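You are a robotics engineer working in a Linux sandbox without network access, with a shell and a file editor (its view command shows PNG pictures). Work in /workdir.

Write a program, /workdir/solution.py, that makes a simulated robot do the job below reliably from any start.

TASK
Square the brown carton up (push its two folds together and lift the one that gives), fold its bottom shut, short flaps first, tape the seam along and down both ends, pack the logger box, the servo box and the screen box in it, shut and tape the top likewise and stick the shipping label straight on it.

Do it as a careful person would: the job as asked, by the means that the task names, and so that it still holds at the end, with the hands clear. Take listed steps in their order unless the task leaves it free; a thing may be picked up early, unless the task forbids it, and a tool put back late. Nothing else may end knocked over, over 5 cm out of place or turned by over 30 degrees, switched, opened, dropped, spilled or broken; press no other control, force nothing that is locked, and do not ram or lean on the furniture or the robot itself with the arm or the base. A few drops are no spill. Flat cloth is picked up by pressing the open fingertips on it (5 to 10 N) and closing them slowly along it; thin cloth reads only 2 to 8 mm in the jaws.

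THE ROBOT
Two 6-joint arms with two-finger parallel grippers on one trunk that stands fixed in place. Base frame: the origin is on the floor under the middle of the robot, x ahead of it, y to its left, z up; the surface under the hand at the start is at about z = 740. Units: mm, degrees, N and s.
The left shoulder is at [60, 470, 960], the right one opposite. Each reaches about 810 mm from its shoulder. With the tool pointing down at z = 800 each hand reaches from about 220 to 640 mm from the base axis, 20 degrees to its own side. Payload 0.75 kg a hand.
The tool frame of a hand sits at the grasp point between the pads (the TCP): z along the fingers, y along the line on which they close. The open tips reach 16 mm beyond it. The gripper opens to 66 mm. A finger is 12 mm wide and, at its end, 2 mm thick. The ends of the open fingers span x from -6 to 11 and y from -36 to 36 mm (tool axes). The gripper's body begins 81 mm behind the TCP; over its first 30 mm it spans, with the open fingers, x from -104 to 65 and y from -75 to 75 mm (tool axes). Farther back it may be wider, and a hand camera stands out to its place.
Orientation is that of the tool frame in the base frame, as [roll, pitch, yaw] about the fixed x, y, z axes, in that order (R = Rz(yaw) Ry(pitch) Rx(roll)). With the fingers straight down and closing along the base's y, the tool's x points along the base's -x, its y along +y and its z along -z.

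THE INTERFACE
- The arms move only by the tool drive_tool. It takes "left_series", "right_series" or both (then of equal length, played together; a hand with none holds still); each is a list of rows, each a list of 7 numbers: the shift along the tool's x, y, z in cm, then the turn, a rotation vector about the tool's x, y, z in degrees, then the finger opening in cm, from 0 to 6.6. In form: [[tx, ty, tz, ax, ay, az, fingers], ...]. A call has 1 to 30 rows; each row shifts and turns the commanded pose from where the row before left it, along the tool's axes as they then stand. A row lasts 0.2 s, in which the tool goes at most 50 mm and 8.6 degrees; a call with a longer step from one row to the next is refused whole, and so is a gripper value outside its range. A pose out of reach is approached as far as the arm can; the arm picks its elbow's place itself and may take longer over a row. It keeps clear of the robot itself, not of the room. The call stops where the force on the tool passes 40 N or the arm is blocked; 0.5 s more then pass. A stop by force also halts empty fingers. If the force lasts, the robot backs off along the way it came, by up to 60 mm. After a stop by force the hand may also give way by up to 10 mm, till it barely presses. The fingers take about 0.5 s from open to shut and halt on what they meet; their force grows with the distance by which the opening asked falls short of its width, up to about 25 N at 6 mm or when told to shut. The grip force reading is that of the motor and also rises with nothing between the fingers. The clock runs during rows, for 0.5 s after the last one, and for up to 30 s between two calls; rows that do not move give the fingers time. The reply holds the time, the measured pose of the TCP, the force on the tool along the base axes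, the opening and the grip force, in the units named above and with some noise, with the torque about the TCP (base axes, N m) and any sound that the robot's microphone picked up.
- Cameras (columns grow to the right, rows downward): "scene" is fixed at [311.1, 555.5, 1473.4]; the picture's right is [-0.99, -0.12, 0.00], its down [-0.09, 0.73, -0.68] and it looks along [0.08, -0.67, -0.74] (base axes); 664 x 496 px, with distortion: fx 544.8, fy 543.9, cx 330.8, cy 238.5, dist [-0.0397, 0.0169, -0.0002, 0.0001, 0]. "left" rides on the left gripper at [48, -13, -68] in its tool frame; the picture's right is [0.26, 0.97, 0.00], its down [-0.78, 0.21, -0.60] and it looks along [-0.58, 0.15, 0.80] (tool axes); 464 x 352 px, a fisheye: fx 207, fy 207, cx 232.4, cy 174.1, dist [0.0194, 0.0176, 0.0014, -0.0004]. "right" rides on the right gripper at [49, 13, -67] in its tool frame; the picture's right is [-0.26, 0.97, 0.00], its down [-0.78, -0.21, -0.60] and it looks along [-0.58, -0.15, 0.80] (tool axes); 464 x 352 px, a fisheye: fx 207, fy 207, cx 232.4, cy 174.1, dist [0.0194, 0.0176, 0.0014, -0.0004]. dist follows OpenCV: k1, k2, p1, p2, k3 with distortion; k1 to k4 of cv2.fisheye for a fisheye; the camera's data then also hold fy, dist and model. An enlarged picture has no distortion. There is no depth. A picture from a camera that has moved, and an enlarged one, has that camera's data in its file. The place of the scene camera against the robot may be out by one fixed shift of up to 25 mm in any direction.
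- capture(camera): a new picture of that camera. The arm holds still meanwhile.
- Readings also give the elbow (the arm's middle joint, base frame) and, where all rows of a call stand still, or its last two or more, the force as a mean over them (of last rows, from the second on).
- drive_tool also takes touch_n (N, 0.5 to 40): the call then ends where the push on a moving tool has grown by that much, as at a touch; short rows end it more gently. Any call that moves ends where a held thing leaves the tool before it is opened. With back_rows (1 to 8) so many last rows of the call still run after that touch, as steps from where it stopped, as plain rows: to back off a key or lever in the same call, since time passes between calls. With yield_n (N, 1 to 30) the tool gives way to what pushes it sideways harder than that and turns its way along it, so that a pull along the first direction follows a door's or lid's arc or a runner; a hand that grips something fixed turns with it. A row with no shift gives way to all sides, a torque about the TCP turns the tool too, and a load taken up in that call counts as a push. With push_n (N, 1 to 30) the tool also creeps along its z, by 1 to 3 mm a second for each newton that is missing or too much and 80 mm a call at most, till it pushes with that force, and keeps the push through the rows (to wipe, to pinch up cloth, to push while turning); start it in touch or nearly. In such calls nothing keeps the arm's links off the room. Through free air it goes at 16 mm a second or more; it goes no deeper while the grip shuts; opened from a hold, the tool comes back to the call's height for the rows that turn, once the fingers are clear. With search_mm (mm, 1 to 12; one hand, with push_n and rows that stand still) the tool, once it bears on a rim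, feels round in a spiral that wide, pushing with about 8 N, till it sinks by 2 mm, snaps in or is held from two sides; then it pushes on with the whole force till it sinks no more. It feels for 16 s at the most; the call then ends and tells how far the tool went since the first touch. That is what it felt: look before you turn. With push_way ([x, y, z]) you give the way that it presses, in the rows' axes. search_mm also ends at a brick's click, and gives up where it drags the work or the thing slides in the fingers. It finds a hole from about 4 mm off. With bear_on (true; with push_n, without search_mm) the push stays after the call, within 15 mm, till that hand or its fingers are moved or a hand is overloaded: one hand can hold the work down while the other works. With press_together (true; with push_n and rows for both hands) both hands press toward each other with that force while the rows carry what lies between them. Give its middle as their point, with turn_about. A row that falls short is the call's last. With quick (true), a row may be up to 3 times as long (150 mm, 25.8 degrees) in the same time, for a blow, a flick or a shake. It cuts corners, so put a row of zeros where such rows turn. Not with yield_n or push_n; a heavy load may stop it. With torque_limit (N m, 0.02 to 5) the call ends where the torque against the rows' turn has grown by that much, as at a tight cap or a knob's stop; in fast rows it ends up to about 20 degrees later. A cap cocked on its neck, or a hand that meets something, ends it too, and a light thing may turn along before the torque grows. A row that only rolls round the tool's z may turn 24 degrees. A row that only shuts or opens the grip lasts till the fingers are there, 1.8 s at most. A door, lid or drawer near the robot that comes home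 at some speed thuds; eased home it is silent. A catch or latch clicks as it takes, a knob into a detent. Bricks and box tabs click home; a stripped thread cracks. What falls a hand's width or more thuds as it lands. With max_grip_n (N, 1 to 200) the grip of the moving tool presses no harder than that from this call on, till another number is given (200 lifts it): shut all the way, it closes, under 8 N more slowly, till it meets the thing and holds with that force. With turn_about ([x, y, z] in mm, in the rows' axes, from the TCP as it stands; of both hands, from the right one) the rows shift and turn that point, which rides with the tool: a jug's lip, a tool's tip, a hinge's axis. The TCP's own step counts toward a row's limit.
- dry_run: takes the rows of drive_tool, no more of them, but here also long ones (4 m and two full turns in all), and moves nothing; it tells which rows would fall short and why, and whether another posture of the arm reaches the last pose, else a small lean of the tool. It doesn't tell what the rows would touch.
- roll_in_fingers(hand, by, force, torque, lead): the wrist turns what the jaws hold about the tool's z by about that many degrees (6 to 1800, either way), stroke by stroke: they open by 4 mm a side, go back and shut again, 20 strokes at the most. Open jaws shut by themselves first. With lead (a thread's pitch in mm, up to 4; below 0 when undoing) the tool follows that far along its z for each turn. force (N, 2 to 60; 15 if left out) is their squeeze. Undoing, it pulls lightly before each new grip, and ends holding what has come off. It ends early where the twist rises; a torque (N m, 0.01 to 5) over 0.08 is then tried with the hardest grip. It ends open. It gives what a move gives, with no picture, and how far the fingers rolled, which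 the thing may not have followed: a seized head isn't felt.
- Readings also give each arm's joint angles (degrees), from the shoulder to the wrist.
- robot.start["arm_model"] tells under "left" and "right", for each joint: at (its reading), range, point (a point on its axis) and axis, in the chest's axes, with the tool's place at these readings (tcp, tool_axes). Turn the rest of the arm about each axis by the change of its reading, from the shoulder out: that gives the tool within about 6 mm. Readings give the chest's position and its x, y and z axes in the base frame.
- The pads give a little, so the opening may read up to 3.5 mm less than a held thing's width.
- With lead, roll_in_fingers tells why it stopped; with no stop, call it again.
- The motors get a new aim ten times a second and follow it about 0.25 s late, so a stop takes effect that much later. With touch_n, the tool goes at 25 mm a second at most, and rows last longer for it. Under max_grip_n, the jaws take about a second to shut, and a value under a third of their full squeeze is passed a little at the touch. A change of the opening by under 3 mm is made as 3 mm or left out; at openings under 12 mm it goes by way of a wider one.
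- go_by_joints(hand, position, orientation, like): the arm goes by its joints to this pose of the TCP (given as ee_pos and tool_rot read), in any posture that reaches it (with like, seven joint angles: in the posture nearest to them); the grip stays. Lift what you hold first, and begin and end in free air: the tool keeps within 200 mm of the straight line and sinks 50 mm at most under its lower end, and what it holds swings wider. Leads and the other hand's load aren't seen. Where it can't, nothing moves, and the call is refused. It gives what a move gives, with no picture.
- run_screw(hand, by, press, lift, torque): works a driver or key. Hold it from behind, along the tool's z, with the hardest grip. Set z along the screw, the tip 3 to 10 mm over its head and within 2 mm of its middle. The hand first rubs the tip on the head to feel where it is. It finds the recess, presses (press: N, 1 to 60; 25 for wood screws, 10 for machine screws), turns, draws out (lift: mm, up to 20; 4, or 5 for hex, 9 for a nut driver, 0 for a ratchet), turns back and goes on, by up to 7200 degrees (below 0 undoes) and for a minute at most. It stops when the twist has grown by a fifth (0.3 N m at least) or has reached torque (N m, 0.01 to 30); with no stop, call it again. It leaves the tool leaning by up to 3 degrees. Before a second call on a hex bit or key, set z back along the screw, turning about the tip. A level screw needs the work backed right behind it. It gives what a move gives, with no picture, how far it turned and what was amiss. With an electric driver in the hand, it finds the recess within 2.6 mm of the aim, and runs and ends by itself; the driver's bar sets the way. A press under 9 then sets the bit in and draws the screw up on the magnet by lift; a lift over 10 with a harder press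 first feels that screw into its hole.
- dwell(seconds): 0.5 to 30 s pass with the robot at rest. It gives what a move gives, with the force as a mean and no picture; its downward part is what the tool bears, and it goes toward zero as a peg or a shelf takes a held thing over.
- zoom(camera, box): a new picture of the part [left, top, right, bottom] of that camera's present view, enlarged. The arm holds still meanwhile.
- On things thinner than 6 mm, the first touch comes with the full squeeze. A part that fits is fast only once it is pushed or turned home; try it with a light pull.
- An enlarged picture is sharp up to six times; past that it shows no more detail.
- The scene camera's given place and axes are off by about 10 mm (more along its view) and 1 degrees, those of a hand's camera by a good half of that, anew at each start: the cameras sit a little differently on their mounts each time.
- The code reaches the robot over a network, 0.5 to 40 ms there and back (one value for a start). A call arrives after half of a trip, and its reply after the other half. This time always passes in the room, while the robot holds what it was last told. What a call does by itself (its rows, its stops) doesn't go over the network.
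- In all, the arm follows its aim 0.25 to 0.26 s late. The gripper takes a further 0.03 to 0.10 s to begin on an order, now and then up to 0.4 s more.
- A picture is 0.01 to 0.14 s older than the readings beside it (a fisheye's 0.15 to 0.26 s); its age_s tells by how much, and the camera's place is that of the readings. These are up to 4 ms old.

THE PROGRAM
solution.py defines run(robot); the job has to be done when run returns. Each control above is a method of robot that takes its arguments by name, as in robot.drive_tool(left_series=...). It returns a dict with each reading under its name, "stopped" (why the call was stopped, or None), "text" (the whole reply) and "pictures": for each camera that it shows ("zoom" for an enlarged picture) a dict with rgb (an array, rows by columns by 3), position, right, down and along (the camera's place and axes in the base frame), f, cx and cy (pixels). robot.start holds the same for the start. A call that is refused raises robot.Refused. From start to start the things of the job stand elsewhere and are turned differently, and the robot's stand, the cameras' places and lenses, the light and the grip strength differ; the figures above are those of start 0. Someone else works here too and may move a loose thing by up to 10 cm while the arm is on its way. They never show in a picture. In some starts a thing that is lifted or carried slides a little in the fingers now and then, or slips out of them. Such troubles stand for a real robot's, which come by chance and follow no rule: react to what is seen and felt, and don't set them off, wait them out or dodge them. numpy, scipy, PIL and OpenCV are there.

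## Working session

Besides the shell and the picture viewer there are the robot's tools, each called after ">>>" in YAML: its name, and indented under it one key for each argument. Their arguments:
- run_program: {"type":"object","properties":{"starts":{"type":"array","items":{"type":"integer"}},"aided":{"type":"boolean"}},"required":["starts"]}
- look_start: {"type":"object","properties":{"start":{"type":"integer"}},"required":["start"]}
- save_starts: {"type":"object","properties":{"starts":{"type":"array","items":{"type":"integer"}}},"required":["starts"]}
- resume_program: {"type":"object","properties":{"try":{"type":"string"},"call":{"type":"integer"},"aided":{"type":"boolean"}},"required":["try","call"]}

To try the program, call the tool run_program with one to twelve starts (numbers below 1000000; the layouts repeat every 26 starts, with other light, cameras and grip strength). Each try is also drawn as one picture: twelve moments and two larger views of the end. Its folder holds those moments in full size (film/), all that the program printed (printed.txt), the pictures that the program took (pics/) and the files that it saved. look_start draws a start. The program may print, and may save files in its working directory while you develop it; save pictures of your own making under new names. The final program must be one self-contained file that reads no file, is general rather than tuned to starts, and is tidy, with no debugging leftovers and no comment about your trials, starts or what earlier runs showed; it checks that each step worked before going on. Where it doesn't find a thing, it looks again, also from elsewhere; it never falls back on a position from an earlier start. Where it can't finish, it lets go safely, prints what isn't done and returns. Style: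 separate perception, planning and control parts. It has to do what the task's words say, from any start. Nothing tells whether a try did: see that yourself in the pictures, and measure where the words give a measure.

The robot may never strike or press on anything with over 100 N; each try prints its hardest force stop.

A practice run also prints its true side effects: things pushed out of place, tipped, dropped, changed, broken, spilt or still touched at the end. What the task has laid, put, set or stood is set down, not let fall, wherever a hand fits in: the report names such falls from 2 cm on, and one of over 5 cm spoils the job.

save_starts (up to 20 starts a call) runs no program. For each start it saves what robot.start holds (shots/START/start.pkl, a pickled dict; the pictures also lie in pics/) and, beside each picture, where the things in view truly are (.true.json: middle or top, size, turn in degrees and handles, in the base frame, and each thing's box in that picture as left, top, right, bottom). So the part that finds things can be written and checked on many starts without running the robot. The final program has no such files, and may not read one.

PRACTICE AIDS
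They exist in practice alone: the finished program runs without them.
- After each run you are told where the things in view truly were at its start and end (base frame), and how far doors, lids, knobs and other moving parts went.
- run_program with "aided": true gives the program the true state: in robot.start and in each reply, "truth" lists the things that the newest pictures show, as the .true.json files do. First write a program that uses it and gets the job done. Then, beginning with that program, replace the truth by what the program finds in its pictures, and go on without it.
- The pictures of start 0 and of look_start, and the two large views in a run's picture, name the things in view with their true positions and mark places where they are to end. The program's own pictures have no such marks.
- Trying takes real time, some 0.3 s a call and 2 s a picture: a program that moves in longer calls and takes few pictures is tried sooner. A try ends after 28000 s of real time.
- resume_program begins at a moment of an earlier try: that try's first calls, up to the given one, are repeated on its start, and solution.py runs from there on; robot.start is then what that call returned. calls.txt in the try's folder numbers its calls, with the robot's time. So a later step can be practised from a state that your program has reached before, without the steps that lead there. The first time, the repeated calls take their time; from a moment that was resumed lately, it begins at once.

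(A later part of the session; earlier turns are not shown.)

```bash
cd /workdir && cat dev/job2.py | sed -n 1,520p
```

```text
from ways import *
from itertools import chain as chained
from contextlib import suppress

SOLE = vec(0, -43, 0)
WALL_FORCE = 6.5
WIDE = (14, 10, 6, 4, 3, 2)


class Worker(Control):
    """The two hands with their cameras."""

    def __init__(self, robot):
        super().__init__(robot)
        self.eyes = {s: Eye(self[s], robot.start['pictures'][s]) for s in SIDES}
        self.scene = Scene()
        self.held = {s: () for s in SIDES}
        self.overview = []

    def obstacles(self):
        wall = min(-600, self.scene['tape gun'].state[1] - 140)
        return [*ROOM, *self.scene.blocks(), (Pose((0, wall - 300, 1000)), vec(1500, 300, 1000)),
                (Pose((500, 0, TABLE)), vec(1000, 1500, 40 if self.scene.known else 80))]

    def body(self, side):
        return balls(side, self[side].q + self[side].offset, self.held[side])

    def travel(self, side, end):
        """Go to these joint angles round all that is known."""
        for _ in range(3):
            q = self[side].q + self[side].offset
            vias = [q, *route(side, q, end, self.obstacles(), self.body(OTHER[side]), self.held[side])]
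            if all(self.jump(side, fk(side, q), q) for a, b in zip(vias, vias[1:]) for q in hops(side, a, b)):
                return
        raise Failed(f'the {side} arm is blocked')

    def fingers(self, wait=3, most=200, **grip):
        self.move(dict.fromkeys(grip), grip=grip, wait=wait, max_grip_n=most)

    def enter(self, side, path, grip=None, **choice):
        """Go to the first pose of path by the joints, in the posture that suits the whole path."""
        room, joints = posture(side, path, **choice)
        self.log('enter', side, round(room), *joints[:1]) #dbg
        if room < 0:
            raise Failed(f'the {side} hand cannot reach {path[-1].p.round()}')
        if grip is not None and grip != self[side].grip:
            self.fingers(0, **{side: grip})
        self.travel(side, joints[0])

    def park(self, *sides):
        for s in sides:
            q = ik(s, Pose((300, SIGN[s] * 400, 1000), DOWN), NATURAL)
            if np.abs(q - self[s].q).max() > 10:
                self.travel(s, q)

    def ease(self, *sides):
        for s in sides:
            self[s].ease()

    def look(self, side):
        self.call('dwell', seconds=.5)
        return View(self.eyes[side], self.call('capture', camera=side)['pictures'][side]['rgb'], self.body(OTHER[side]))

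    def look_from(self, side, target, bearing, distance=320, dip=55, slew=0):
        """A view of the target from about that bearing, in a list; the list is empty if there is no such place for the hand."""
        for off, more in product((0, 15, -15, 30, -30), (0, -10)):
            room, joints = posture(side, [lookout(side, target, bearing + off, distance, dip + more, slew)], NATURAL)
            if room > 3 and clearance(balls(side, joints[0], self.held[side]), self.obstacles(), self.body(OTHER[side])) > 35:
                self.travel(side, joints[0])
                return [self.look(side)]
        return []

    def look_over(self, sides=SIDES, poses=dict.fromkeys(SIDES, ())):
        """Views of the whole table, with one arm out of the way at a time."""
        views = []
        for s in sides:
            self.park(*set(sides) - {s})
            for q in poses[s]:
                self.travel(s, vec(*q))
                views.append(self.look(s))
            for x, y, way in PATCHES[s]:
                views += self.look_from(s, vec(x, y, TABLE), way, 340, 60)
        self.park('right')
        return views

    def locate(self, name, sides=SIDES):
        """Look for a thing where it was, then all over the table."""
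        thing = self.scene[name]
        target = vec(*thing.state[:2], TABLE)
        side = min(sides, key=lambda s: norm(target - shoulder(s)))
        self.park(*set(sides) - {side})
        views = self.look_from(side, target, bearing(side, target))
        if not (views and (self.scene.track(name, views) or self.scene.find(name, views)) or self.scene.find(name, self.look_over(sides))):
            raise Failed(f'the {name} is not to be found')

    def still_there(self, name, *sides, doubt=1):
        """Whether the hands, from where they are, see the thing about where it was."""
        before = self.scene[name].state
        seen = self.scene.track(name, [self.look(s) for s in sides], doubt=doubt)
        self.compare(name) #dbg
        return seen and np.abs(self.scene[name].state - before)[:3].max() < 6

    def carton_views(self, way):
        target = self.scene['carton'].blocks()[0].mean(0)
        return [view for s in SIDES for view in self.look_from(s, target, -SIGN[s] * way, 380, 45)]

    def locate_carton(self, *instead, afresh=False):
        """Measure the carton from both sides. Where it is not as believed, seek it farther off, and in the other attitudes given."""
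        for attempt in range(4):
            views = []
            for way in (65, 20):
                views += self.carton_views(way)
                if views and not afresh and self.scene.track('carton', views, WIDE, sure=.6):
                    self.compare('carton') #dbg
                    return
            self.compare('carton') #dbg
            views += self.look_over() if attempt > 1 else []
            instead = list(dict.fromkeys((self.scene['carton'], *instead)))
            self.scene['carton'], afresh = min(instead, key=partial(overlay, views)), False
            self.log('overlaid', self.scene['carton'].level, self.scene['carton'].state) #dbg
        raise Failed('the carton is not to be found')

    def back_off(self, side, *ways):
        """Move a hand back along its fingers and up, in the first of these ways that is within reach."""
        arm = self[side]
        arm.ease()
        for back, up in ways:
            with suppress(Failed):
                return self.move({side: [pose := arm.pose - arm.pose.R[:, 2] * back, pose + Z * up]}, speed=60)


class Job(Worker):
    def __init__(self, robot):
        super().__init__(robot)
        self.gun = self.gun_home = self.label = None

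    def steps(self):
        return [('finding the things', self.survey), ('making room', self.make_room), ('squaring the carton', self.square),
                ('standing the carton up', self.stand_up), *self.closing('bottom'),
                ('turning the carton on its end', self.upend), ('turning the carton on its bottom', self.turn_over),
                ('bringing the carton before the robot', lambda: self.carry(desk(self.opening().p[2]))),
                *((f'packing the {name}', partial(self.pack, name)) for name in BOXES), *self.closing('top'),
                ('laying the label on', self.lay_label), ('pressing the label down', self.press_label)]

    def closing(self, end):
        return [(f'folding the short {end} flaps', self.fold_flaps), (f'shutting and taping the {end}', self.seal)]

    def attempt(self, step):
        """Do a step; after a failure get clear, see how the carton stands and try again. Gives the last failure, or None."""
        failure = None
        for _ in range(4):
            try:
                if failure and 'carton' in self.scene.known:
                    self.locate_carton(afresh=True)
                return step()
            except Failed as error:
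                failure = error
                self.log('RETRY', error) #dbg
                with suppress(Failed):
                    self.get_clear()
        return failure

    def get_clear(self):
        """Take the hands off the work, and put the tape gun back."""
        if self.gun and 15 < self['right'].gap < 40:
            self.back_off('right', (0, 90), (0, 50))
            self.back_off('left', (0, 70))
            self.park('left')
            self.return_gun()
        self.gun = None
        for side in SIDES:
            arm = self[side]
            if not (side == 'right' and self.label):
                if arm.grip == 0 and arm.gap > 25:
                    self.set_down(side)
                arm.load, self.held[side] = (0, Z), ()
                self.fingers(**{side: min(66, arm.gap + 10)})
            if arm.pose.p[2] < 1020:
                self.back_off(side, (40, 70), (0, 70), (40, 0))
        self.park(*SIDES)

    def set_down(self, side):
        """Lower a hand till what it holds bears on something."""
        with suppress(Failed):
            self.move({side: self[side].goal + Z * (TABLE + 20 - self[side].goal.p[2])}, speed=25, touch_n=10)

    def work(self):
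        """Do the steps in their order; gives the names of those that are not done."""
        steps = self.steps()
        for done, (name, step) in enumerate(steps):
            if failure := self.attempt(step):
                if self.label:
                    self.set_down('right')
                    self.label = None
                    self.get_clear()
                return [f'{name} ({failure})'] + [name for name, _ in steps[done + 1:]]
        return []

    def survey(self):
        self.fingers(0, left=66, right=66)
        self.overview += self.look_over(SIDES, SURVEY)
        missing = self.scene.survey(self.overview)
        self.keep('survey', self.overview) #dbg
        for n in self.scene.things: self.compare(n) #dbg
        if missing:
            self.scene.known.clear()
            raise Failed(f'the {missing[0]} is not to be found')

    def box(self, name):
        return self.scene[name].shape(self.scene[name].state)[-1][0]

    def carry_box(self, name, way):
        """Take a box and set it down as planned; False if it had moved or got away."""
        side, size, arm = way.side, way.size, self[way.side]
        planned = self.box(name)
        self.park(OTHER[side])
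        self.enter(side, way.rise, 66)
        if not self.still_there(name, side):
            return False
        take, (above, put) = self.box(name) @ planned.inv() @ way.rise[1], way.descent
        self.move({side: take - take.R[:, 2] * 25})
        self.trim(side)
        if self.move({side: take}, speed=50):
            self.trim(side)
            self.show('at box', side) #dbg
            self.fingers(7, 12, **{side: 0})
            self.log('gap', arm.gap, arm.squeeze) #dbg
        holding = lambda: abs(arm.gap - size[1]) < 8 and arm.grip == 0
        if holding():
            arm.load = (.1, 20 * Z)
            self.move({side: take + Z * 35}, speed=100)
            for before, q in zip(way.swing, way.swing[1:]):
                if holding() and norm(q - before) > 1:
                    self.jump(side, fk(side, q), q)
        placed = holding()
        if placed:
            self.trim(side, tol=2)
            self.in_hand(name, side) #dbg
            self.move({side: put + Z * 15}, speed=80)
            self.trim(side, free=[Z], tries=1)
            self.move({side: put}, speed=40)
            self.show('put', side) #dbg
            placed = holding()
            self.scene[name].state = flat(way.end)
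        arm.load = (0, Z)
        self.fingers(**{side: min(66, size[1] + 9)})
        self.move({side: [put + Z * 30, above] if placed else arm.goal + Z * 40}, speed=100)
        return placed

    def push_box(self, name, side, path, end):
        """Sweep a box round on the table with one open finger."""
        planned = self.box(name)
        self.park(OTHER[side])
        self.enter(side, path, 66)
        if self.still_there(name, side):
            _, start, stop = (self.box(name) @ planned.inv() @ p for p in path)
            self.move({side: start + Z * 25})
            self.trim(side)
            self.move({side: start}, speed=40)
            self.trim(side)
            self.show('beside', side) #dbg
            self.move({side: stop}, speed=40)
            self.show('pushed', side) #dbg
            self.move({side: [back := stop - unit(stop.p - start.p) * 6, back + Z * 60]}, speed=80)
            self.scene[name].state = flat(end)

    def stage(self, astray, reserved):
        """Bring the boxes that are astray to places from which they can be packed."""
        for _ in range(8):
            names = [n for n in BOXES if astray(n)]
            carton = self.scene.blocks(*(n for n in self.scene.things if n != 'carton'))
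            lifts = ((n, plan_staging(n, self.box(n), self.scene.blocks(n, 'carton'), carton, reserved, self.scene.bare)) for n in names)
            pushes = ((n, plan_push(n, self.box(n), self.scene.blocks(n), self.scene.bare)) for n in names)
            name, way = next(((n, w) for n, w in chained(lifts, pushes) if w), (None, None))
            if way is None:
                self.log('left', names) #dbg
                return
            if isinstance(way, Transfer):
                self.log('stage', name, way.side, way.end.p, 'room', way.room, 'tilt', np.degrees(np.arccos(-way.rise[1].R[2, 2])), len(way.swing)) #dbg
                if self.carry_box(name, way) and self.still_there(name, way.side):
                    continue
            else:
                self.log('push', name, way[0], self.scene[name].state, flat(way[2])) #dbg
                self.push_box(name, *way)
            self.locate(name)
            self.compare(name) #dbg

    def make_room(self):
        """Clear the boxes from the middle of the table and bring the flat carton there."""
        carton = self.scene['carton']
        within = lambda name, blocks: clearance(footprint(name, self.box(name)), blocks) < 0
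        slid = False
        for _ in range(7):
            start = stand(carton.state)
            if norm(start.p - FLAT.p) < 25 and abs(carton.state[2] + 90) < 8:
                break
            room, grips = plan_slide(start, ROOM[1:] + self.scene.blocks('carton', *BOXES))
            reserved = WORK + [(p @ Pose((35, 0, 0)), vec(270, 125, 100)) for p in slide_way(start, FLAT)]
            self.stage(lambda n: within(n, reserved), reserved)
            slid = norm(start.p - FLAT.p) < 60 or (room > 21 and not slid)
            self.log('slide', slid, room) #dbg
            self.slide(start, grips) if slid else self.drag(start)
            self.locate_carton()
        else:
            raise Failed('the flat carton does not come to the middle')
        self.stage(lambda n: within(n, WORK) or not plan_packing(n, self.box(n), desk(833), self.scene.blocks(n, 'carton')), WORK)

    def drag(self, start):
        """Press the open fingertips on the flat carton and draw it a little toward the middle."""
        middle, way = start.at(75, 0, 2 * BOARD), unit(FLAT.p - start.p)
        side = min(SIDES, key=lambda s: norm(middle - shoulder(s)))
        press = finger(middle, turn(Z * bearing(side, middle)) @ DOWN)
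        self.park(OTHER[side])
        self.enter(side, [press + Z * 90, press, press + way * 70], 50)
        if self.still_there('carton', side):
            self.move({side: press + Z * 15}, speed=80)
            self.trim(side)
            self.move({side: press}, push={side: (-6 * Z, TIP)}, speed=30, wait=1, relax=False)
            self.move({side: press + way * 70}, push={side: (way * 7 - 6 * Z, TIP)}, speed=40, relax=False)
            self.show('dragged', side) #dbg
            self.scene['carton'].state[:2] += (self[side].pose.p - press.p)[:2]
            self.back_off(side, (0, 70))

    def slide(self, start, grips):
        """Clamp the flat carton between its folds and carry it just above the table."""
        self.log('grips', grips['left'].p, grips['left'].R[:, 2], grips['right'].p, grips['right'].R[:, 0]) #dbg
        hands = lambda carton, out=0: {s: carton @ (grips[s] - X * SIGN[s] * out) for s in SIDES}
        way, end = [p + Z * 8 for p in filled(slide_way(start, FLAT))], FLAT + Z * 3
        self.park(*SIDES)
        for s in SIDES:
            self.enter(s, [hands(start, 8)[s] + Z * 70] + [hands(p)[s] for p in way], 0)
        if not self.still_there('carton', *SIDES):
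            return
        start = stand(self.scene['carton'].state)
        self.move({s: p + Z * 12 for s, p in hands(start, 8).items()}, speed=80)
        self.trim(*SIDES)
        self.move(hands(start, 6), speed=30)
        self.trim(*SIDES, tol=1)
        self.show('beside') #dbg
        press = lambda poses: {s: ([p.R[:, 0] * SIGN[s] * 8 for p in poses], TIP) for s in SIDES}
        self.move(hands(start), speed=20)
        self.move(hands(start), push=press([start]), wait=2)
        self.show('clamped') #dbg
        self.move({s: [hands(p)[s] for p in way] for s in SIDES}, push=press(way), speed=70, spin=15)
        self.show('carried') #dbg
        self.move(hands(end), speed=30)
        self.scene['carton'].state = vec(*end.p[:2], -90, 2.5)
        self.ease(*SIDES)
        self.move(hands(end))
        self.move({s: [p + Z * 3, p + Z * 80] for s, p in hands(end, 15).items()}, speed=80)

    def square(self):
        carton = self.scene['carton']
        for height in (7.5, 6, 9, 5):
            if carton.state[3] > 80:
                return
            carton.state[3], carton.spread[3] = 2.5, .1
            self.make_room()
            self.push_folds(height)
            carton.spread[3] = 10
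            self.locate_carton()
        if carton.state[3] < 80:
            raise Failed('the folds do not give')

    def push_folds(self, height):
        """Push the folds together, lift the right one and lead it over until the creases keep the carton square."""
        left, right, carton = self['left'], self['right'], self.scene['carton']
        self.park(*SIDES)
        for s in SIDES:
            self.enter(s, [stand(carton.state) @ fold_tips(s, 10, z, -12) for z in (80, 0)], 0)
        if not self.still_there('carton', *SIDES):
            return
        frame = stand(carton.state)
        u, v = frame.R[:, 0], frame.R[:, 1]
        tips = lambda z: {s: frame @ fold_tips(s, out, z, -12) for s, out in (('left', 5), ('right', 14))}
        self.move(tips(12), speed=80)
        self.trim(*SIDES)
        self.move(tips(-2), speed=30)
        height += right.pose.at(0, 0, 16)[2] - TABLE
        self.log('tip on table', left.pose.at(0, 0, 16)[2] - TABLE, right.pose.at(0, 0, 16)[2] - TABLE) #dbg
        self.move({'right': frame @ fold_tips('right', 6, height, -12)}, speed=30)
        self.trim('right', tol=.6)
        for out in range(-1, -60, -3):
            for arm in (left, right):
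                arm.fix[:3] -= .5 * v * (arm.error[:3] @ v)
            right.fix[2] -= .5 * right.error[2]
            self.move({'right': frame @ fold_tips('right', out, height, -12), 'left': left.goal + u * 1.5 * (out < -9)}, speed=30, relax=False)
            if (right.force - left.force) @ u > 43:
                break
        self.show(f'pushed {out}'); self.flaps() #dbg
        self.move({'right': right.goal + Z * 24}, speed=15, relax=False)
        self.show('lifted'); self.flaps() #dbg
        tip = right.pose.at(0, 0, 16)
        hinge = tip - Z * (tip[2] - TABLE - 4.5) - u * np.sqrt(150 ** 2 - (tip[2] - TABLE - 4.5) ** 2)

        def arc(angle, r=142):
            tilt = np.interp(angle, (90, 140), (47, 22))
            return finger(hinge + r * (u * cosd(angle) + Z * sind(angle)), axes(-u * sind(tilt) - Z * cosd(tilt), x=-v))
        def lead(angles):
            for angle in angles:
                right.fix[:3] -= .4 * v * (right.error[:3] @ v)
                self.move({'right': arc(angle)}, speed=50, relax=False)
        self.ease(*SIDES)
        stop = left.pose - Z * 2
        for angle, force in ((18, 12), (28, 9), (40, 4), (52, 0)):
            self.move({'right': arc(angle), 'left': stop}, push={s: (SIGN[s] * force * u, TIP) for s in SIDES}, speed=30, relax=False)
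            self.show(angle); self.flaps() #dbg
        lead((66, 80, 95))
        self.show('upright'); self.flaps() #dbg
        self.move({'left': [stop - u * 15 + Z * 15, stop - u * 140 + Z * 220]})
        lead((108, 120, 130, 138))
        self.show('over'); self.flaps() #dbg
        self.call('dwell', seconds=20)
        self.move({'right': [arc(a, min(143 + (138 - a) * .7, 175)) for a in range(130, 55, -10)]}, speed=60)
        self.move({'right': right.goal + Z * 60})
        carton.state = vec(*(hinge - 110 * u + 12 * v)[:2], carton.state[2], 92)

    def clamp_carry(self, start, end, wall, point, grip, roll):
        """Clamp the carton between the fingertips of both hands on the walls at +-wall, and set it down as end says."""
        up = start.R[2] * cosd(roll) + end.R[2] * sind(roll)
        out = {s: unit(wall) * SIGN[s] * np.sign(end.R[1] @ wall) for s in SIDES}
        grips = {s: finger(point + out[s] * (norm(wall) + 1), axes(-out[s] * cosd(8) - up * sind(8), x=-up)) for s in SIDES}
        hands = lambda carton, gap=0: {s: carton @ (grips[s] + out[s] * gap) for s in SIDES}
        way = [start + Z * 30] + [start.toward(end, k / 8) + Z * (30 + 25 * sind(180 * k / 8)) for k in range(1, 9)]
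        press = lambda poses: {s: ([-p.R @ out[s] * 10 for p in poses], TIP) for s in SIDES}
        for s in SIDES:
            self.enter(s, [hands(start, 45)[s] + Z * 60] + [hands(p)[s] for p in (start, *way, end)], grip)
        self.move(hands(start, 14))
        self.trim(*SIDES)
        self.move(hands(start), speed=30)
        self.move(hands(start), push=press([start]), wait=2)
        self.show('clamped') #dbg
        self.move({s: [hands(p)[s] for p in way] for s in SIDES}, push=press(way), speed=100)
        self.show('up') #dbg
        self.move(hands(end), speed=40)
        self.ease(*SIDES)
        self.move(hands(end))
        self.move(hands(end, 25), speed=80)
        self.move({s: self[s].goal + Z * 90 for s in SIDES})

    def quarter_turn(self, after, *clamping):
        """Turn the carton so that it stands as the model after does, unless it already stands so."""
        before = self.scene['carton']
        if before.level != after.level:
            self.clamp_carry(*clamping)
            self.scene['carton'] = after
            self.locate_carton(before)
        if self.scene['carton'].level != after.level:
            raise Failed('the carton slips back')

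    def stand_up(self):
        state, end = self.scene['carton'].state, Pose(desk(TABLE + 120.5).p, UPRIGHT)
        start = stand(state, TABLE + BOARD) @ Pose(vec(cosd(state[3]), 0, sind(state[3])) * 75)
        self.quarter_turn(standing_carton(UPRIGHT, end.p[2], 0, (*end.p[:2], 0, 90, 0, 0, 0, 0)), start, end, 113.5 * X, vec(0, 0, 25), 66, 45)

    def upend(self):
        self.locate_carton()
        end = stand(TURNING, TABLE + 113.5) @ Pose(R=turn(-90 * X))
        after = standing_carton(turn(-90 * X) @ UPRIGHT, end.p[2], 0, (*TURNING, 90, 90, 90, 90, 90))
        self.quarter_turn(after, self.opening() - Z * 45.5, end, 78.5 * X, vec(0, -20, 22), 46, 15)

    def turn_over(self):
        start = stand(self.scene['carton'].state, TABLE + 113.5) @ Pose(R=turn(-90 * X))
        end = stand(TURNING, TABLE + 47.3) @ Pose(R=turn(180 * X))
        self.quarter_turn(standing_carton(UPRIGHT, end.p[2], 90, (*TURNING, 90, 0, 0, 0, 0)), start, end, 78.5 * X, vec(0, 0, -25), 40, 45)

    def opening(self):
        """Frame in the middle of the upper creases: x toward the far long wall, y along the seam."""
        carton = self.scene['carton']
        return stand(carton.state, carton.level + 45.5)

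    def approach(self, paths, grip):
        """Bring the hands to the start of their paths, given in the opening's frame, and see that the carton is still there."""
        for _ in range(3):
            for s, path in paths.items():
                self.enter(s, [self.opening() @ p for p in path], grip[s])
            if self.still_there('carton', *paths, doubt=.1):
                return self.opening()
            self.locate_carton()
        raise Failed('the carton does not stay in its place')

    def fold_flaps(self):
        """Fold the short flaps, and the near long flap over them so that it keeps them down."""
        carton = self.scene['carton']
        if carton.state[4] > 33:
            return
        self.carry(desk(self.opening().p[2]), 2.5)
        hand = lambda s, *step: pinch(s, max(0, carton.state[4] - 3), *step)
        top = self.approach({s: [hand(s, 160, 56, 110, 32, 38, 66)] + [hand(s, *p) for p in PINCH] for s in SIDES}, dict.fromkeys(SIDES, 66))
        self.move({s: [top @ hand(s, 160, 56, 70, 32, 38, 66), top @ hand(s, *PINCH[0])] for s in SIDES})
        self.trim(*SIDES)
        for step in PINCH[1:]:
            if not self.follow({s: [top @ hand(s, *step)] for s in SIDES}, speed=60, grip=dict.fromkeys(SIDES, step[5])):
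                raise Failed('the short flaps jam')
            if step[0] in (85, 63, 60, 56, 52): self.show(step[0]); self.flaps() #dbg
        press = lambda angle, lift=0: top @ iron(flap_point(-1, angle, a=25) + Z * lift, 20, 23)
        self.leave_pinch('left', top)
        carton.state[4:] = 40, 85, 0, 85
        self.enter('left', [press(39, 80) + top.R[:, 1] * 130, press(39, 30), press(39), press(90)], 66)
        self.move({'left': [press(39, 30), press(39, 10)]})
        self.trim('left')
        self.move({'left': press(41)}, push={'left': (-7 * Z, SOLE)}, speed=30, relax=False)
        self.show('held'); self.flaps() #dbg
        self.leave_pinch('right', top)
        self.follow({'left': [press(angle) for angle in range(50, 91, 10)]}, speed=60)
        self.show('ironed'); self.flaps() #dbg
        self.call('dwell', seconds=15)
        self.ease('left')
        self.move({'left': [press(70), press(55), press(45, 10), press(45, 60)]}, speed=50)
        self.move({'left': press(45, 100) + top.R[:, 1] * 130})
        carton.state[4:] = 48, 80, 0, 80
        self.locate_carton()
        if carton.state[4] < 33:
            raise Failed('the flaps do not stay down')

    def leave_pinch(self, side, top):
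        """Open round the inner finger, lift that clear of both flaps and draw it out along the seam."""
        arm, out = self[side], SIGN[side] * top.R[:, 1]
        arm.ease()
        opening = np.sign(arm.pose.R[2, 1])
```

```bash
cd /workdir && cat dev/job2.py | sed -n 520,860p
```

```text
        opening = np.sign(arm.pose.R[2, 1])
        pose = arm.pose + arm.pose.R[:, 1] * opening * 22 + top.R @ vec(3, 0, 3)
        self.move({side: pose}, grip={side: 56}, speed=50, wait=1)
        pose = pose.turned(-3 * top.R[:, 1], pose.at(0, -28 * opening, 16)) + top.R @ vec(16, 0, 13)
        self.move({side: pose}, speed=60)
        self.trim(side, tol=2, tries=1)
        self.move({side: [pose + out * 80, pose + out * 120 + Z * 10, pose + out * 140 + Z * 95]}, speed=100)

    def carry(self, end, slack=1):
        """Move the carton till its opening is at end: by its far flap while that stands, else between both hands."""
        carton = self.scene['carton']
        for _ in range(4):
            miss, shut = self.opening().minus(end), carton.state[6] > 15
            if max(norm(miss[:3]) / 8, abs(miss[5]) / 3) < (2.5 if shut else slack):
                return
            if shut:
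                self.clamp_carry(self.opening() - Z * 45.5, end - Z * 45.5, 78.5 * X, vec(0, 0, 25), 40, 0)
            else:
                self.carry_by_flap(end, 10 if self.scene.known & set(BOXES) else 4)
            carton.state[:3] = flat(end)
            self.locate_carton()
        raise Failed('the carton does not come to its place')

    def carry_by_flap(self, end, lift):
        arm = self['right']
        path, grasp = plan_carry(self.opening(), end, lift)
        self.park('left')
        top = self.approach({'right': [self.opening().inv() @ p for p in path]}, {'right': 36})
        path, grasp = plan_carry(top, end, lift)
        self.move({'right': path[1] + Z * 45})
        self.trim('right')
        self.move({'right': path[1]}, speed=80)
        self.trim('right')
        self.fingers(5, right=1)
        self.log('pinched', arm.gap, arm.squeeze) #dbg
        arm.load = (.09, grasp.local(-45 * Z))
        self.move({'right': path[2:-1]}, speed=80)
        self.trim('right', free=[Z])
        arm.load = (0, Z)
        self.move({'right': path[-1]}, speed=40)
        self.fingers(right=30)
        self.move({'right': path[-1] + Z * 80}, speed=100)

    def seal(self):
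        """Shut the long flaps, tape them, and see that the tape runs all along the seam and down both ends."""
        self.carry(bench(self.opening().p[2]))
        self.shut_long_flaps()
        self.take_gun()
        self.save('gun%d' % self.n) #dbg
        self.tape(50 if self.opening().p[2] > 870 else 42)
        self.return_gun()
        self.check_tape()

    def shut_long_flaps(self):
        """Fold both long flaps down and leave the left hand on them."""
        upright = axes(-Z, x=-Y)
        pin = lambda angle, off=0: finger(flap_point(-1, angle, 55, -50, off), across(40), -2)
        hook = lambda angle, off=0: finger(flap_point(1, angle, 59, 80, off), upright, 18 * upright[0, 1])
        top = self.approach({'left': [pin(45, 20) + Z * 100, pin(45), pin(90), weight(-45, -50)], 'right': [hook(0, 10) + Z * 100, hook(0), hook(45), hook(90)]},
                            {'left': 0, 'right': 36})
        near, far = self.scene['carton'].state[[4, 6]]
        self.move({'left': top @ pin(min(near, 45), 14), 'right': top @ hook(0, 10) + Z * 30})
        self.trim(*SIDES)
        self.follow({'left': [top @ pin(angle) for angle in range(45, 91, 15)]}, speed=40)
        self.move({'left': None}, push={'left': (-8 * Z, TIP)}, wait=1, relax=False)
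        self.show('pinned'); self.flaps() #dbg
        self.move({'right': top @ hook(0, 10)}, speed=60)
        self.follow({'right': [top @ hook(angle) for angle in range(0, 91, 10)]}, speed=50)
        self.move({'right': None}, push={'right': (-8 * Z, TIP)}, wait=1, relax=False)
        self.show('both'); self.flaps() #dbg
        self.ease('left')
        self.move({'left': top @ pin(90, 30)}, speed=60)
        self.move({'left': top @ weight(-120, -50, 25)}, grip={'left': 66}, speed=100)
        self.weigh_down(top, -50)
        self.ease('right')
        self.move({'right': [self['right'].goal + Z * 40, self['right'].goal + Z * 130 + top.R[:, 0] * 90]}, speed=80)
        self.scene['carton'].state[4:] = 90
        self.show('left only'); self.flaps() #dbg
        self.scene.track('carton', self.look_from('right', top.p, 20, 300, 55), doubt=.3)
        self.compare('carton') #dbg

    def weigh_down(self, top, a):
        self.move({'left': top @ weight(-45, a, 15)}, speed=100)
        self.trim('left')
        self.move({'left': top @ weight(-45, a)}, speed=30, relax=False)
        self.move({'left': None}, push={'left': (-20 * Z, RAIL)}, wait=1, relax=False)

    def gun_place(self):
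        return stand(self.scene['tape gun'].state, TABLE + 29)

    def take_gun(self):
        arm = self['right']
        for _ in range(3):
            tilt, skew = plan_gun(self.gun_place(), [*ROOM, *self.scene.blocks('tape gun')])
            self.log('gun grasp', tilt, skew) #dbg
            self.enter('right', [self.gun_place() @ gun_grasp(tilt, skew) + Z * z for z in (110, 0)], 44, bends=[90])
            if self.still_there('tape gun', 'right', doubt=.3):
                break
            self.locate('tape gun', ['right'])
        self.gun_home = self.gun_home or self.gun_place()
        self.gun_grasp, grasp = gun_grasp(tilt, skew), self.gun_place() @ gun_grasp(tilt, skew)
        self.move({'right': grasp + Z * 45})
        self.trim('right')
        self.move({'right': grasp}, speed=50)
        self.trim('right')
        self.fingers(8, most=14, right=0)
        self.show('gripped', 'right'); self.log(arm.squeeze) #dbg
        if not 18 < arm.gap < 28:
            raise Failed('the fingers miss the tape gun')
        self.gun, self.swing = gun_grasp(54).inv(), 54 - tilt
        arm.load = (.33, self.gun.at(25, -5, 0))
        self.move({'right': [self.hanging(self.gun_place(), self.swing) + Z * z for z in (0, 15)]}, speed=40)
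        self.fingers(3, most=200, right=0)
        self.log(arm.squeeze) #dbg
        self.move({'right': grasp + Z * 200}, speed=100)
        self.see_gun()

    def hanging(self, place, angle):
        """The hand over the gun's place when the gun, with its nose on the table, has swung by that angle."""
        return place @ (self.gun_grasp + 190 * vec(1 - cosd(angle), 0, sind(angle)))

    def see_gun(self):
        """Measure how the gun sits in the fingers."""
        arm, view = self['right'], self.look('right')
        view.free = view.field
        gun = Thing(partial(held_gun_shape, view.tool, self.gun), np.zeros(6), (6, 1, 6, 3, 10, 5))
        share = fit([view], [gun], (40, 30, 20, 12, 8, 5, 3, 2), slop=SLOP / 100)[0]
        self.log('  gun', gun.state, 'share', share, 'gap', arm.gap) #dbg
        if share < .4 or not 18 < arm.gap < 28:
            raise Failed('the tape gun is not in the hand')
        self.gun = Pose().nudged(gun.state) @ self.gun
        self.held['right'] = [(*self.gun.at(point), radius) for point, radius in (((38, 9, 0), 60), (ROLLER, 28), ((-135, -17, 0), 25))]
        self.peek() #dbg

    def roll(self, top, *steps, force=0 * Z, speed=50):
        """Lead the gun's roller through (along, height, pitch), pressing with a force given in the opening's axes."""
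        arm = self['right']
        if not self.move({'right': [top @ rolling(*step) @ self.gun.inv() for step in steps]},
                         push={'right': (top.R @ force, self.gun.at(ROLLER))}, speed=speed, relax=not force.any()):
            raise Failed('the tape gun is stopped')
        self.log('roll', vec(*steps[-1]), force, 'e', arm.error[:3] @ top.R, arm.error[3:] @ top.R, 'F', arm.force @ top.R, 'M', arm.moment @ arm.pose.R * 10, 'gap', arm.gap) #dbg

    def hover(self, top, *step):
        """Bring the roller exactly to a place in free air."""
        self.see_gun()
        self.roll(top, step)
        self.trim('right')

    def press_wall(self, top, a, z, pitch):
        """Press the roller on an end wall, as hard as the fingers bear; the wrist's torque tells the force."""
        arm, inward, push = self['right'], -np.sign(a) * Y, WALL_FORCE
        twist = lambda: arm.moment @ arm.pose.R[:, 2] * 1000 / self.gun.at(ROLLER)[0]
        free = twist()
        self.roll(top, (a, z, pitch), speed=30)
        for _ in range(4):
            self.roll(top, (a, z, pitch), (a, z, pitch), force=inward * push)
            missing = WALL_FORCE - abs(twist() - free)
            self.log('missing', missing) #dbg
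            if missing < .7 or arm.gap > 23.2:
                break
            push += min(missing, 3)
        return inward * push

    def tape(self, leg):
        """Roll tape up the far end, along the seam and down the near end, while the left hand keeps the carton down."""
        left, right, top = self['left'], self['right'], self.opening()
        roller = lambda: top.local((right.pose @ self.gun).at(ROLLER))
        way = [(162, 20, 78), (140, -leg, 84), (-110, 15, 79), (-130, -leg, 32)]
        self.enter('right', [top @ rolling(*step) @ self.gun.inv() for step in way], bends=[90])
        self.roll(top, way[1], speed=100)
        self.hover(top, 133, -leg, 84)
        force = self.press_wall(top, 125, -leg, 84)
        self.roll(top, (125, -3, 84), force=force)
        self.peek() #dbg
        self.roll(top, (132, -3, 84), (132, -3, 84), (132, 26, 79))
        self.hover(top, 108, 24, 79)
        self.roll(top, (108, 13.3, 79), (108, 13.3, 79), force=-16 * Z, speed=20)
        if roller()[2] < 5:
            raise Failed('the roller misses the seam')
        self.roll(top, (45, 13.3, 79), force=-16 * Z)
        self.peek() #dbg
        left.ease()
        self.move({'left': top @ weight(-45, -50, 25)}, speed=50)
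        self.move({'left': [top @ weight(-165, -50, 30), top @ weight(-165, 40, 30)]}, speed=120)
        self.roll(top, (-100, 13.3, 79), force=-16 * Z)
        self.weigh_down(top, 40)
        self.see_gun()
        self.roll(top, (-112, 13.3, 79), force=-16 * Z, speed=25)
        self.peek() #dbg
        self.roll(top, (-108, 24, 79), (-108, 24, 79), (-134, 20, 55), (-136, 5, 32))
        self.hover(top, -133, -4, 32)
        force = self.press_wall(top, -125, -4, 32)
        self.peek() #dbg
        self.roll(top, (-125, 10 - leg, 32), force=force)
        self.peek() #dbg
        for pitch in (46, 52, 58, 64):
            self.roll(top, (-125, 10 - leg, pitch), force=force * .7)
            if 'snap' in self.reply['text']:
                break
        self.roll(top, (-128, 10 - leg, 50), (-145, 15 - leg, 48), (-150, 70, 55), speed=100)
        left.ease()
        self.move({'left': top @ weight(-45, 40, 70)}, speed=100)
        self.park('left')

    def check_tape(self):
        top = self.opening()
        way, far = atand(top.R[1, 1], top.R[0, 1]), top.at(0, 113, -20)
        views = self.look_from('right', far, way + 134, 250, 32, -25) or self.look_from('right', far, way + 120, 280, 50, -25)
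        views += self.look_from('left', top.at(0, -60, -10), way - 15, 320, 45) + self.look_from('left', top.p, way - 60, 300, 55)
        placed = self.scene.track('carton', views, WIDE, doubt=.3)
        seen = taped(views, self.opening())
        self.log('tape', ''.join('?#.'[int(k)] for k in seen[::5]), len(views), self.scene['carton'].share) #dbg
        near, seam, far = seen[25:55], seen[60:-60], seen[-55:-25]
        if not placed or min(near.mean(), seam.mean()) < .6 or np.mean(far < 0) > .2 or np.sum(seam < 0) > 12:
            raise Failed('the tape does not stick all along')

    def return_gun(self):
        arm, hanging = self['right'], partial(self.hanging, self.gun_home)
        self.enter('right', [hanging(0) + Z * 220, hanging(0)], bends=[90])
        self.move({'right': hanging(self.swing) + Z * 15}, speed=100)
        self.trim('right')
        self.move({'right': [hanging(self.swing * k / 2) for k in (2, 1, 0)]}, speed=40)
        arm.load, self.held['right'], self.gun = (0, Z), (), None
        self.move({'right': None})
        self.fingers(right=44)
        self.move({'right': hanging(0) + Z * 130}, speed=100)
        self.scene['tape gun'].state = flat(self.gun_home)
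        if not self.scene.track('tape gun', [self.look('right')], WIDE):
            self.locate('tape gun')
        self.compare('tape gun') #dbg

    def pack(self, name):
        plan = lambda: plan_packing(name, self.box(name), self.opening(), self.scene.blocks(name, 'carton'))
        self.carry(desk(self.opening().p[2]), 2.5)
        for _ in range(4):
            if (way := plan()) is None:
                self.stage(lambda n: n == name and not plan(), WORK)
                continue
            placed = self.carry_box(name, way)
            if self.in_carton(name, way) or (placed and not self.scene.find(name, self.look_over())):
                self.scene.known.discard(name)
                return
            self.locate(name)
        raise Failed(f'the {name} does not go into the carton')

    def in_carton(self, name, way):
        """Whether the hand sees the box where it was to be put."""
        box = lying_box(name, flat(way.end), way.end.p[2] - way.size[2] / 2)
        share = fit([self.look(way.side)], [box], (10, 6, 4, 3, 2), around=[self.scene['carton']], doubt=.5)[0]
        self.log('  in carton', box.state - flat(way.end), share); self.compare(name); self.flaps() #dbg
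        return share > .3

    def take_label(self):
        label, arm = self.scene['label'], self['right']
        self.park('left')
        self.locate('label', ['right'])
        self.compare('label') #dbg
        end = stand(label.state, TABLE + 75) @ Pose(-40 * X)
        skew = plan_label(end, [*ROOM, *self.scene.blocks('label')])
        grasp = lambda back=0, z=0: end @ label_grasp(skew, 13, back, z)
        self.log('skew', skew) #dbg
        self.enter('right', [grasp(30, 60), grasp(), grasp(0, 100)], 24)
        self.move({'right': grasp(30)})
        self.trim('right')
        self.move({'right': grasp()}, speed=40)
        self.trim('right')
        self.fingers(5, right=0)
        self.log('pinched', arm.gap, arm.squeeze) #dbg
        self.label = label_grasp(skew).inv()
        self.move({'right': [grasp(0, 12), grasp(20, 60), grasp(40, 110)]}, speed=60)

    def see_label(self, frame):
        """Shift, turn and droop of the label against this frame, as the left hand sees them together with the carton; or None."""
        for way in (-70, -40):
            views = self.look_from('left', frame.at(40, 0, -10), way, 260, 52)
            label = Thing(partial(loose_label_shape, frame), (0, 0, 0, 10, 5), (5, 5, 6, 15, 10))
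            self.scene.track('carton', views, doubt=.1)
            share = fit(views, [label], WIDE, slop=SLOP / 100)[0]
            self.log('  label', label.state, 'share', share) #dbg
            if share > SURE:
                return label.state

    def dab(self, x, a):
        """Press a point of the label with the left fingertips."""
        left, top = self['left'], self.opening()
        left.ease()
        if left.pose.p[2] < top.p[2] + 30:
            self.move({'left': left.goal + Z * 15}, speed=60)
        self.move({'left': top @ dabbing(x, a, 12)}, speed=80)
        self.trim('left', tries=1)
        self.move({'left': top @ dabbing(x, a)}, push={'left': (-9 * Z, TIP)}, speed=30, wait=3, relax=False)

    def lay_label(self):
        """Lay the label's free end on the carton, press it there and let go of the other."""
        self.locate_carton()
        self.carry(bench(self.opening().p[2]))
        if not self.label:
            self.take_label()
        lay = lambda *step: self.opening() @ laying(*step) @ self.label.inv()
        way = [(-32, 50, 10), (-34, 38, 12), (-38, 22, 20), (-41, 10, 25)]
        self.held['right'] = [(*self.label.at(45, 0, -10), 55)]
        self.enter('right', [lay(-32, 90, 10)] + [lay(*step) for step in way])
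        self.held['right'] = ()
        self.move({'right': lay(-32, 60, 10)}, speed=40)
        self.trim('right')
        seen = self.see_label(self['right'].pose @ self.label)
        self.label = None if seen is None else self.label @ stand(seen, 0)
        if not self.label:
            raise Failed('the label is not in the hand')
        for step in way:
            self.move({'right': lay(*step)}, speed=40)
            self.trim('right', tries=1)
        self.enter('left', [self.opening() @ dabbing(0, a, z) for a, z in ((50, 80), (38, 0), (-38, 0))], 0)
        self.dab(0, 38)
        self.dab(0, 8)
        self.move({'right': lay(-41, 12, 25)}, grip={'right': 10}, wait=3)
        self.move({'right': [lay(-64, 12, 25), lay(-70, 30, 25)]}, speed=30)
        self.move({'right': lay(-80, 100, 25)}, speed=80)
        self.label = None

    def press_label(self):
        """Press the label down all over, and see that it lies flat and straight."""
        top = self.opening()
        self.park('right')
        if self['left'].pose.p[2] > top.p[2] + 30:
            self.enter('left', [top @ dabbing(0, a, z) for a, z in ((0, 80), (38, 0), (-38, 0))], 0)
        for x, a in ((0, -38), (-26, -45), (26, -45), (26, 0), (26, 45), (-26, 45), (-26, 0)):
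            self.dab(x, a)
        self.ease('left')
        self.move({'left': [self['left'].goal + Z * 15, top @ dabbing(-60, 0, 110)]})
        seen = self.see_label(top @ laying(-40, 0, 0))
        self.label_truth(top) #dbg
        if seen is None or np.abs(seen[2:]).max() > 8:
            raise Failed('the label does not lie flat and straight')
        self.park('left')


def run(robot):
    undone = Job(robot).work()
    print('Not done: ' + '; '.join(undone) if undone else 'The carton is packed, taped and labelled.')
```

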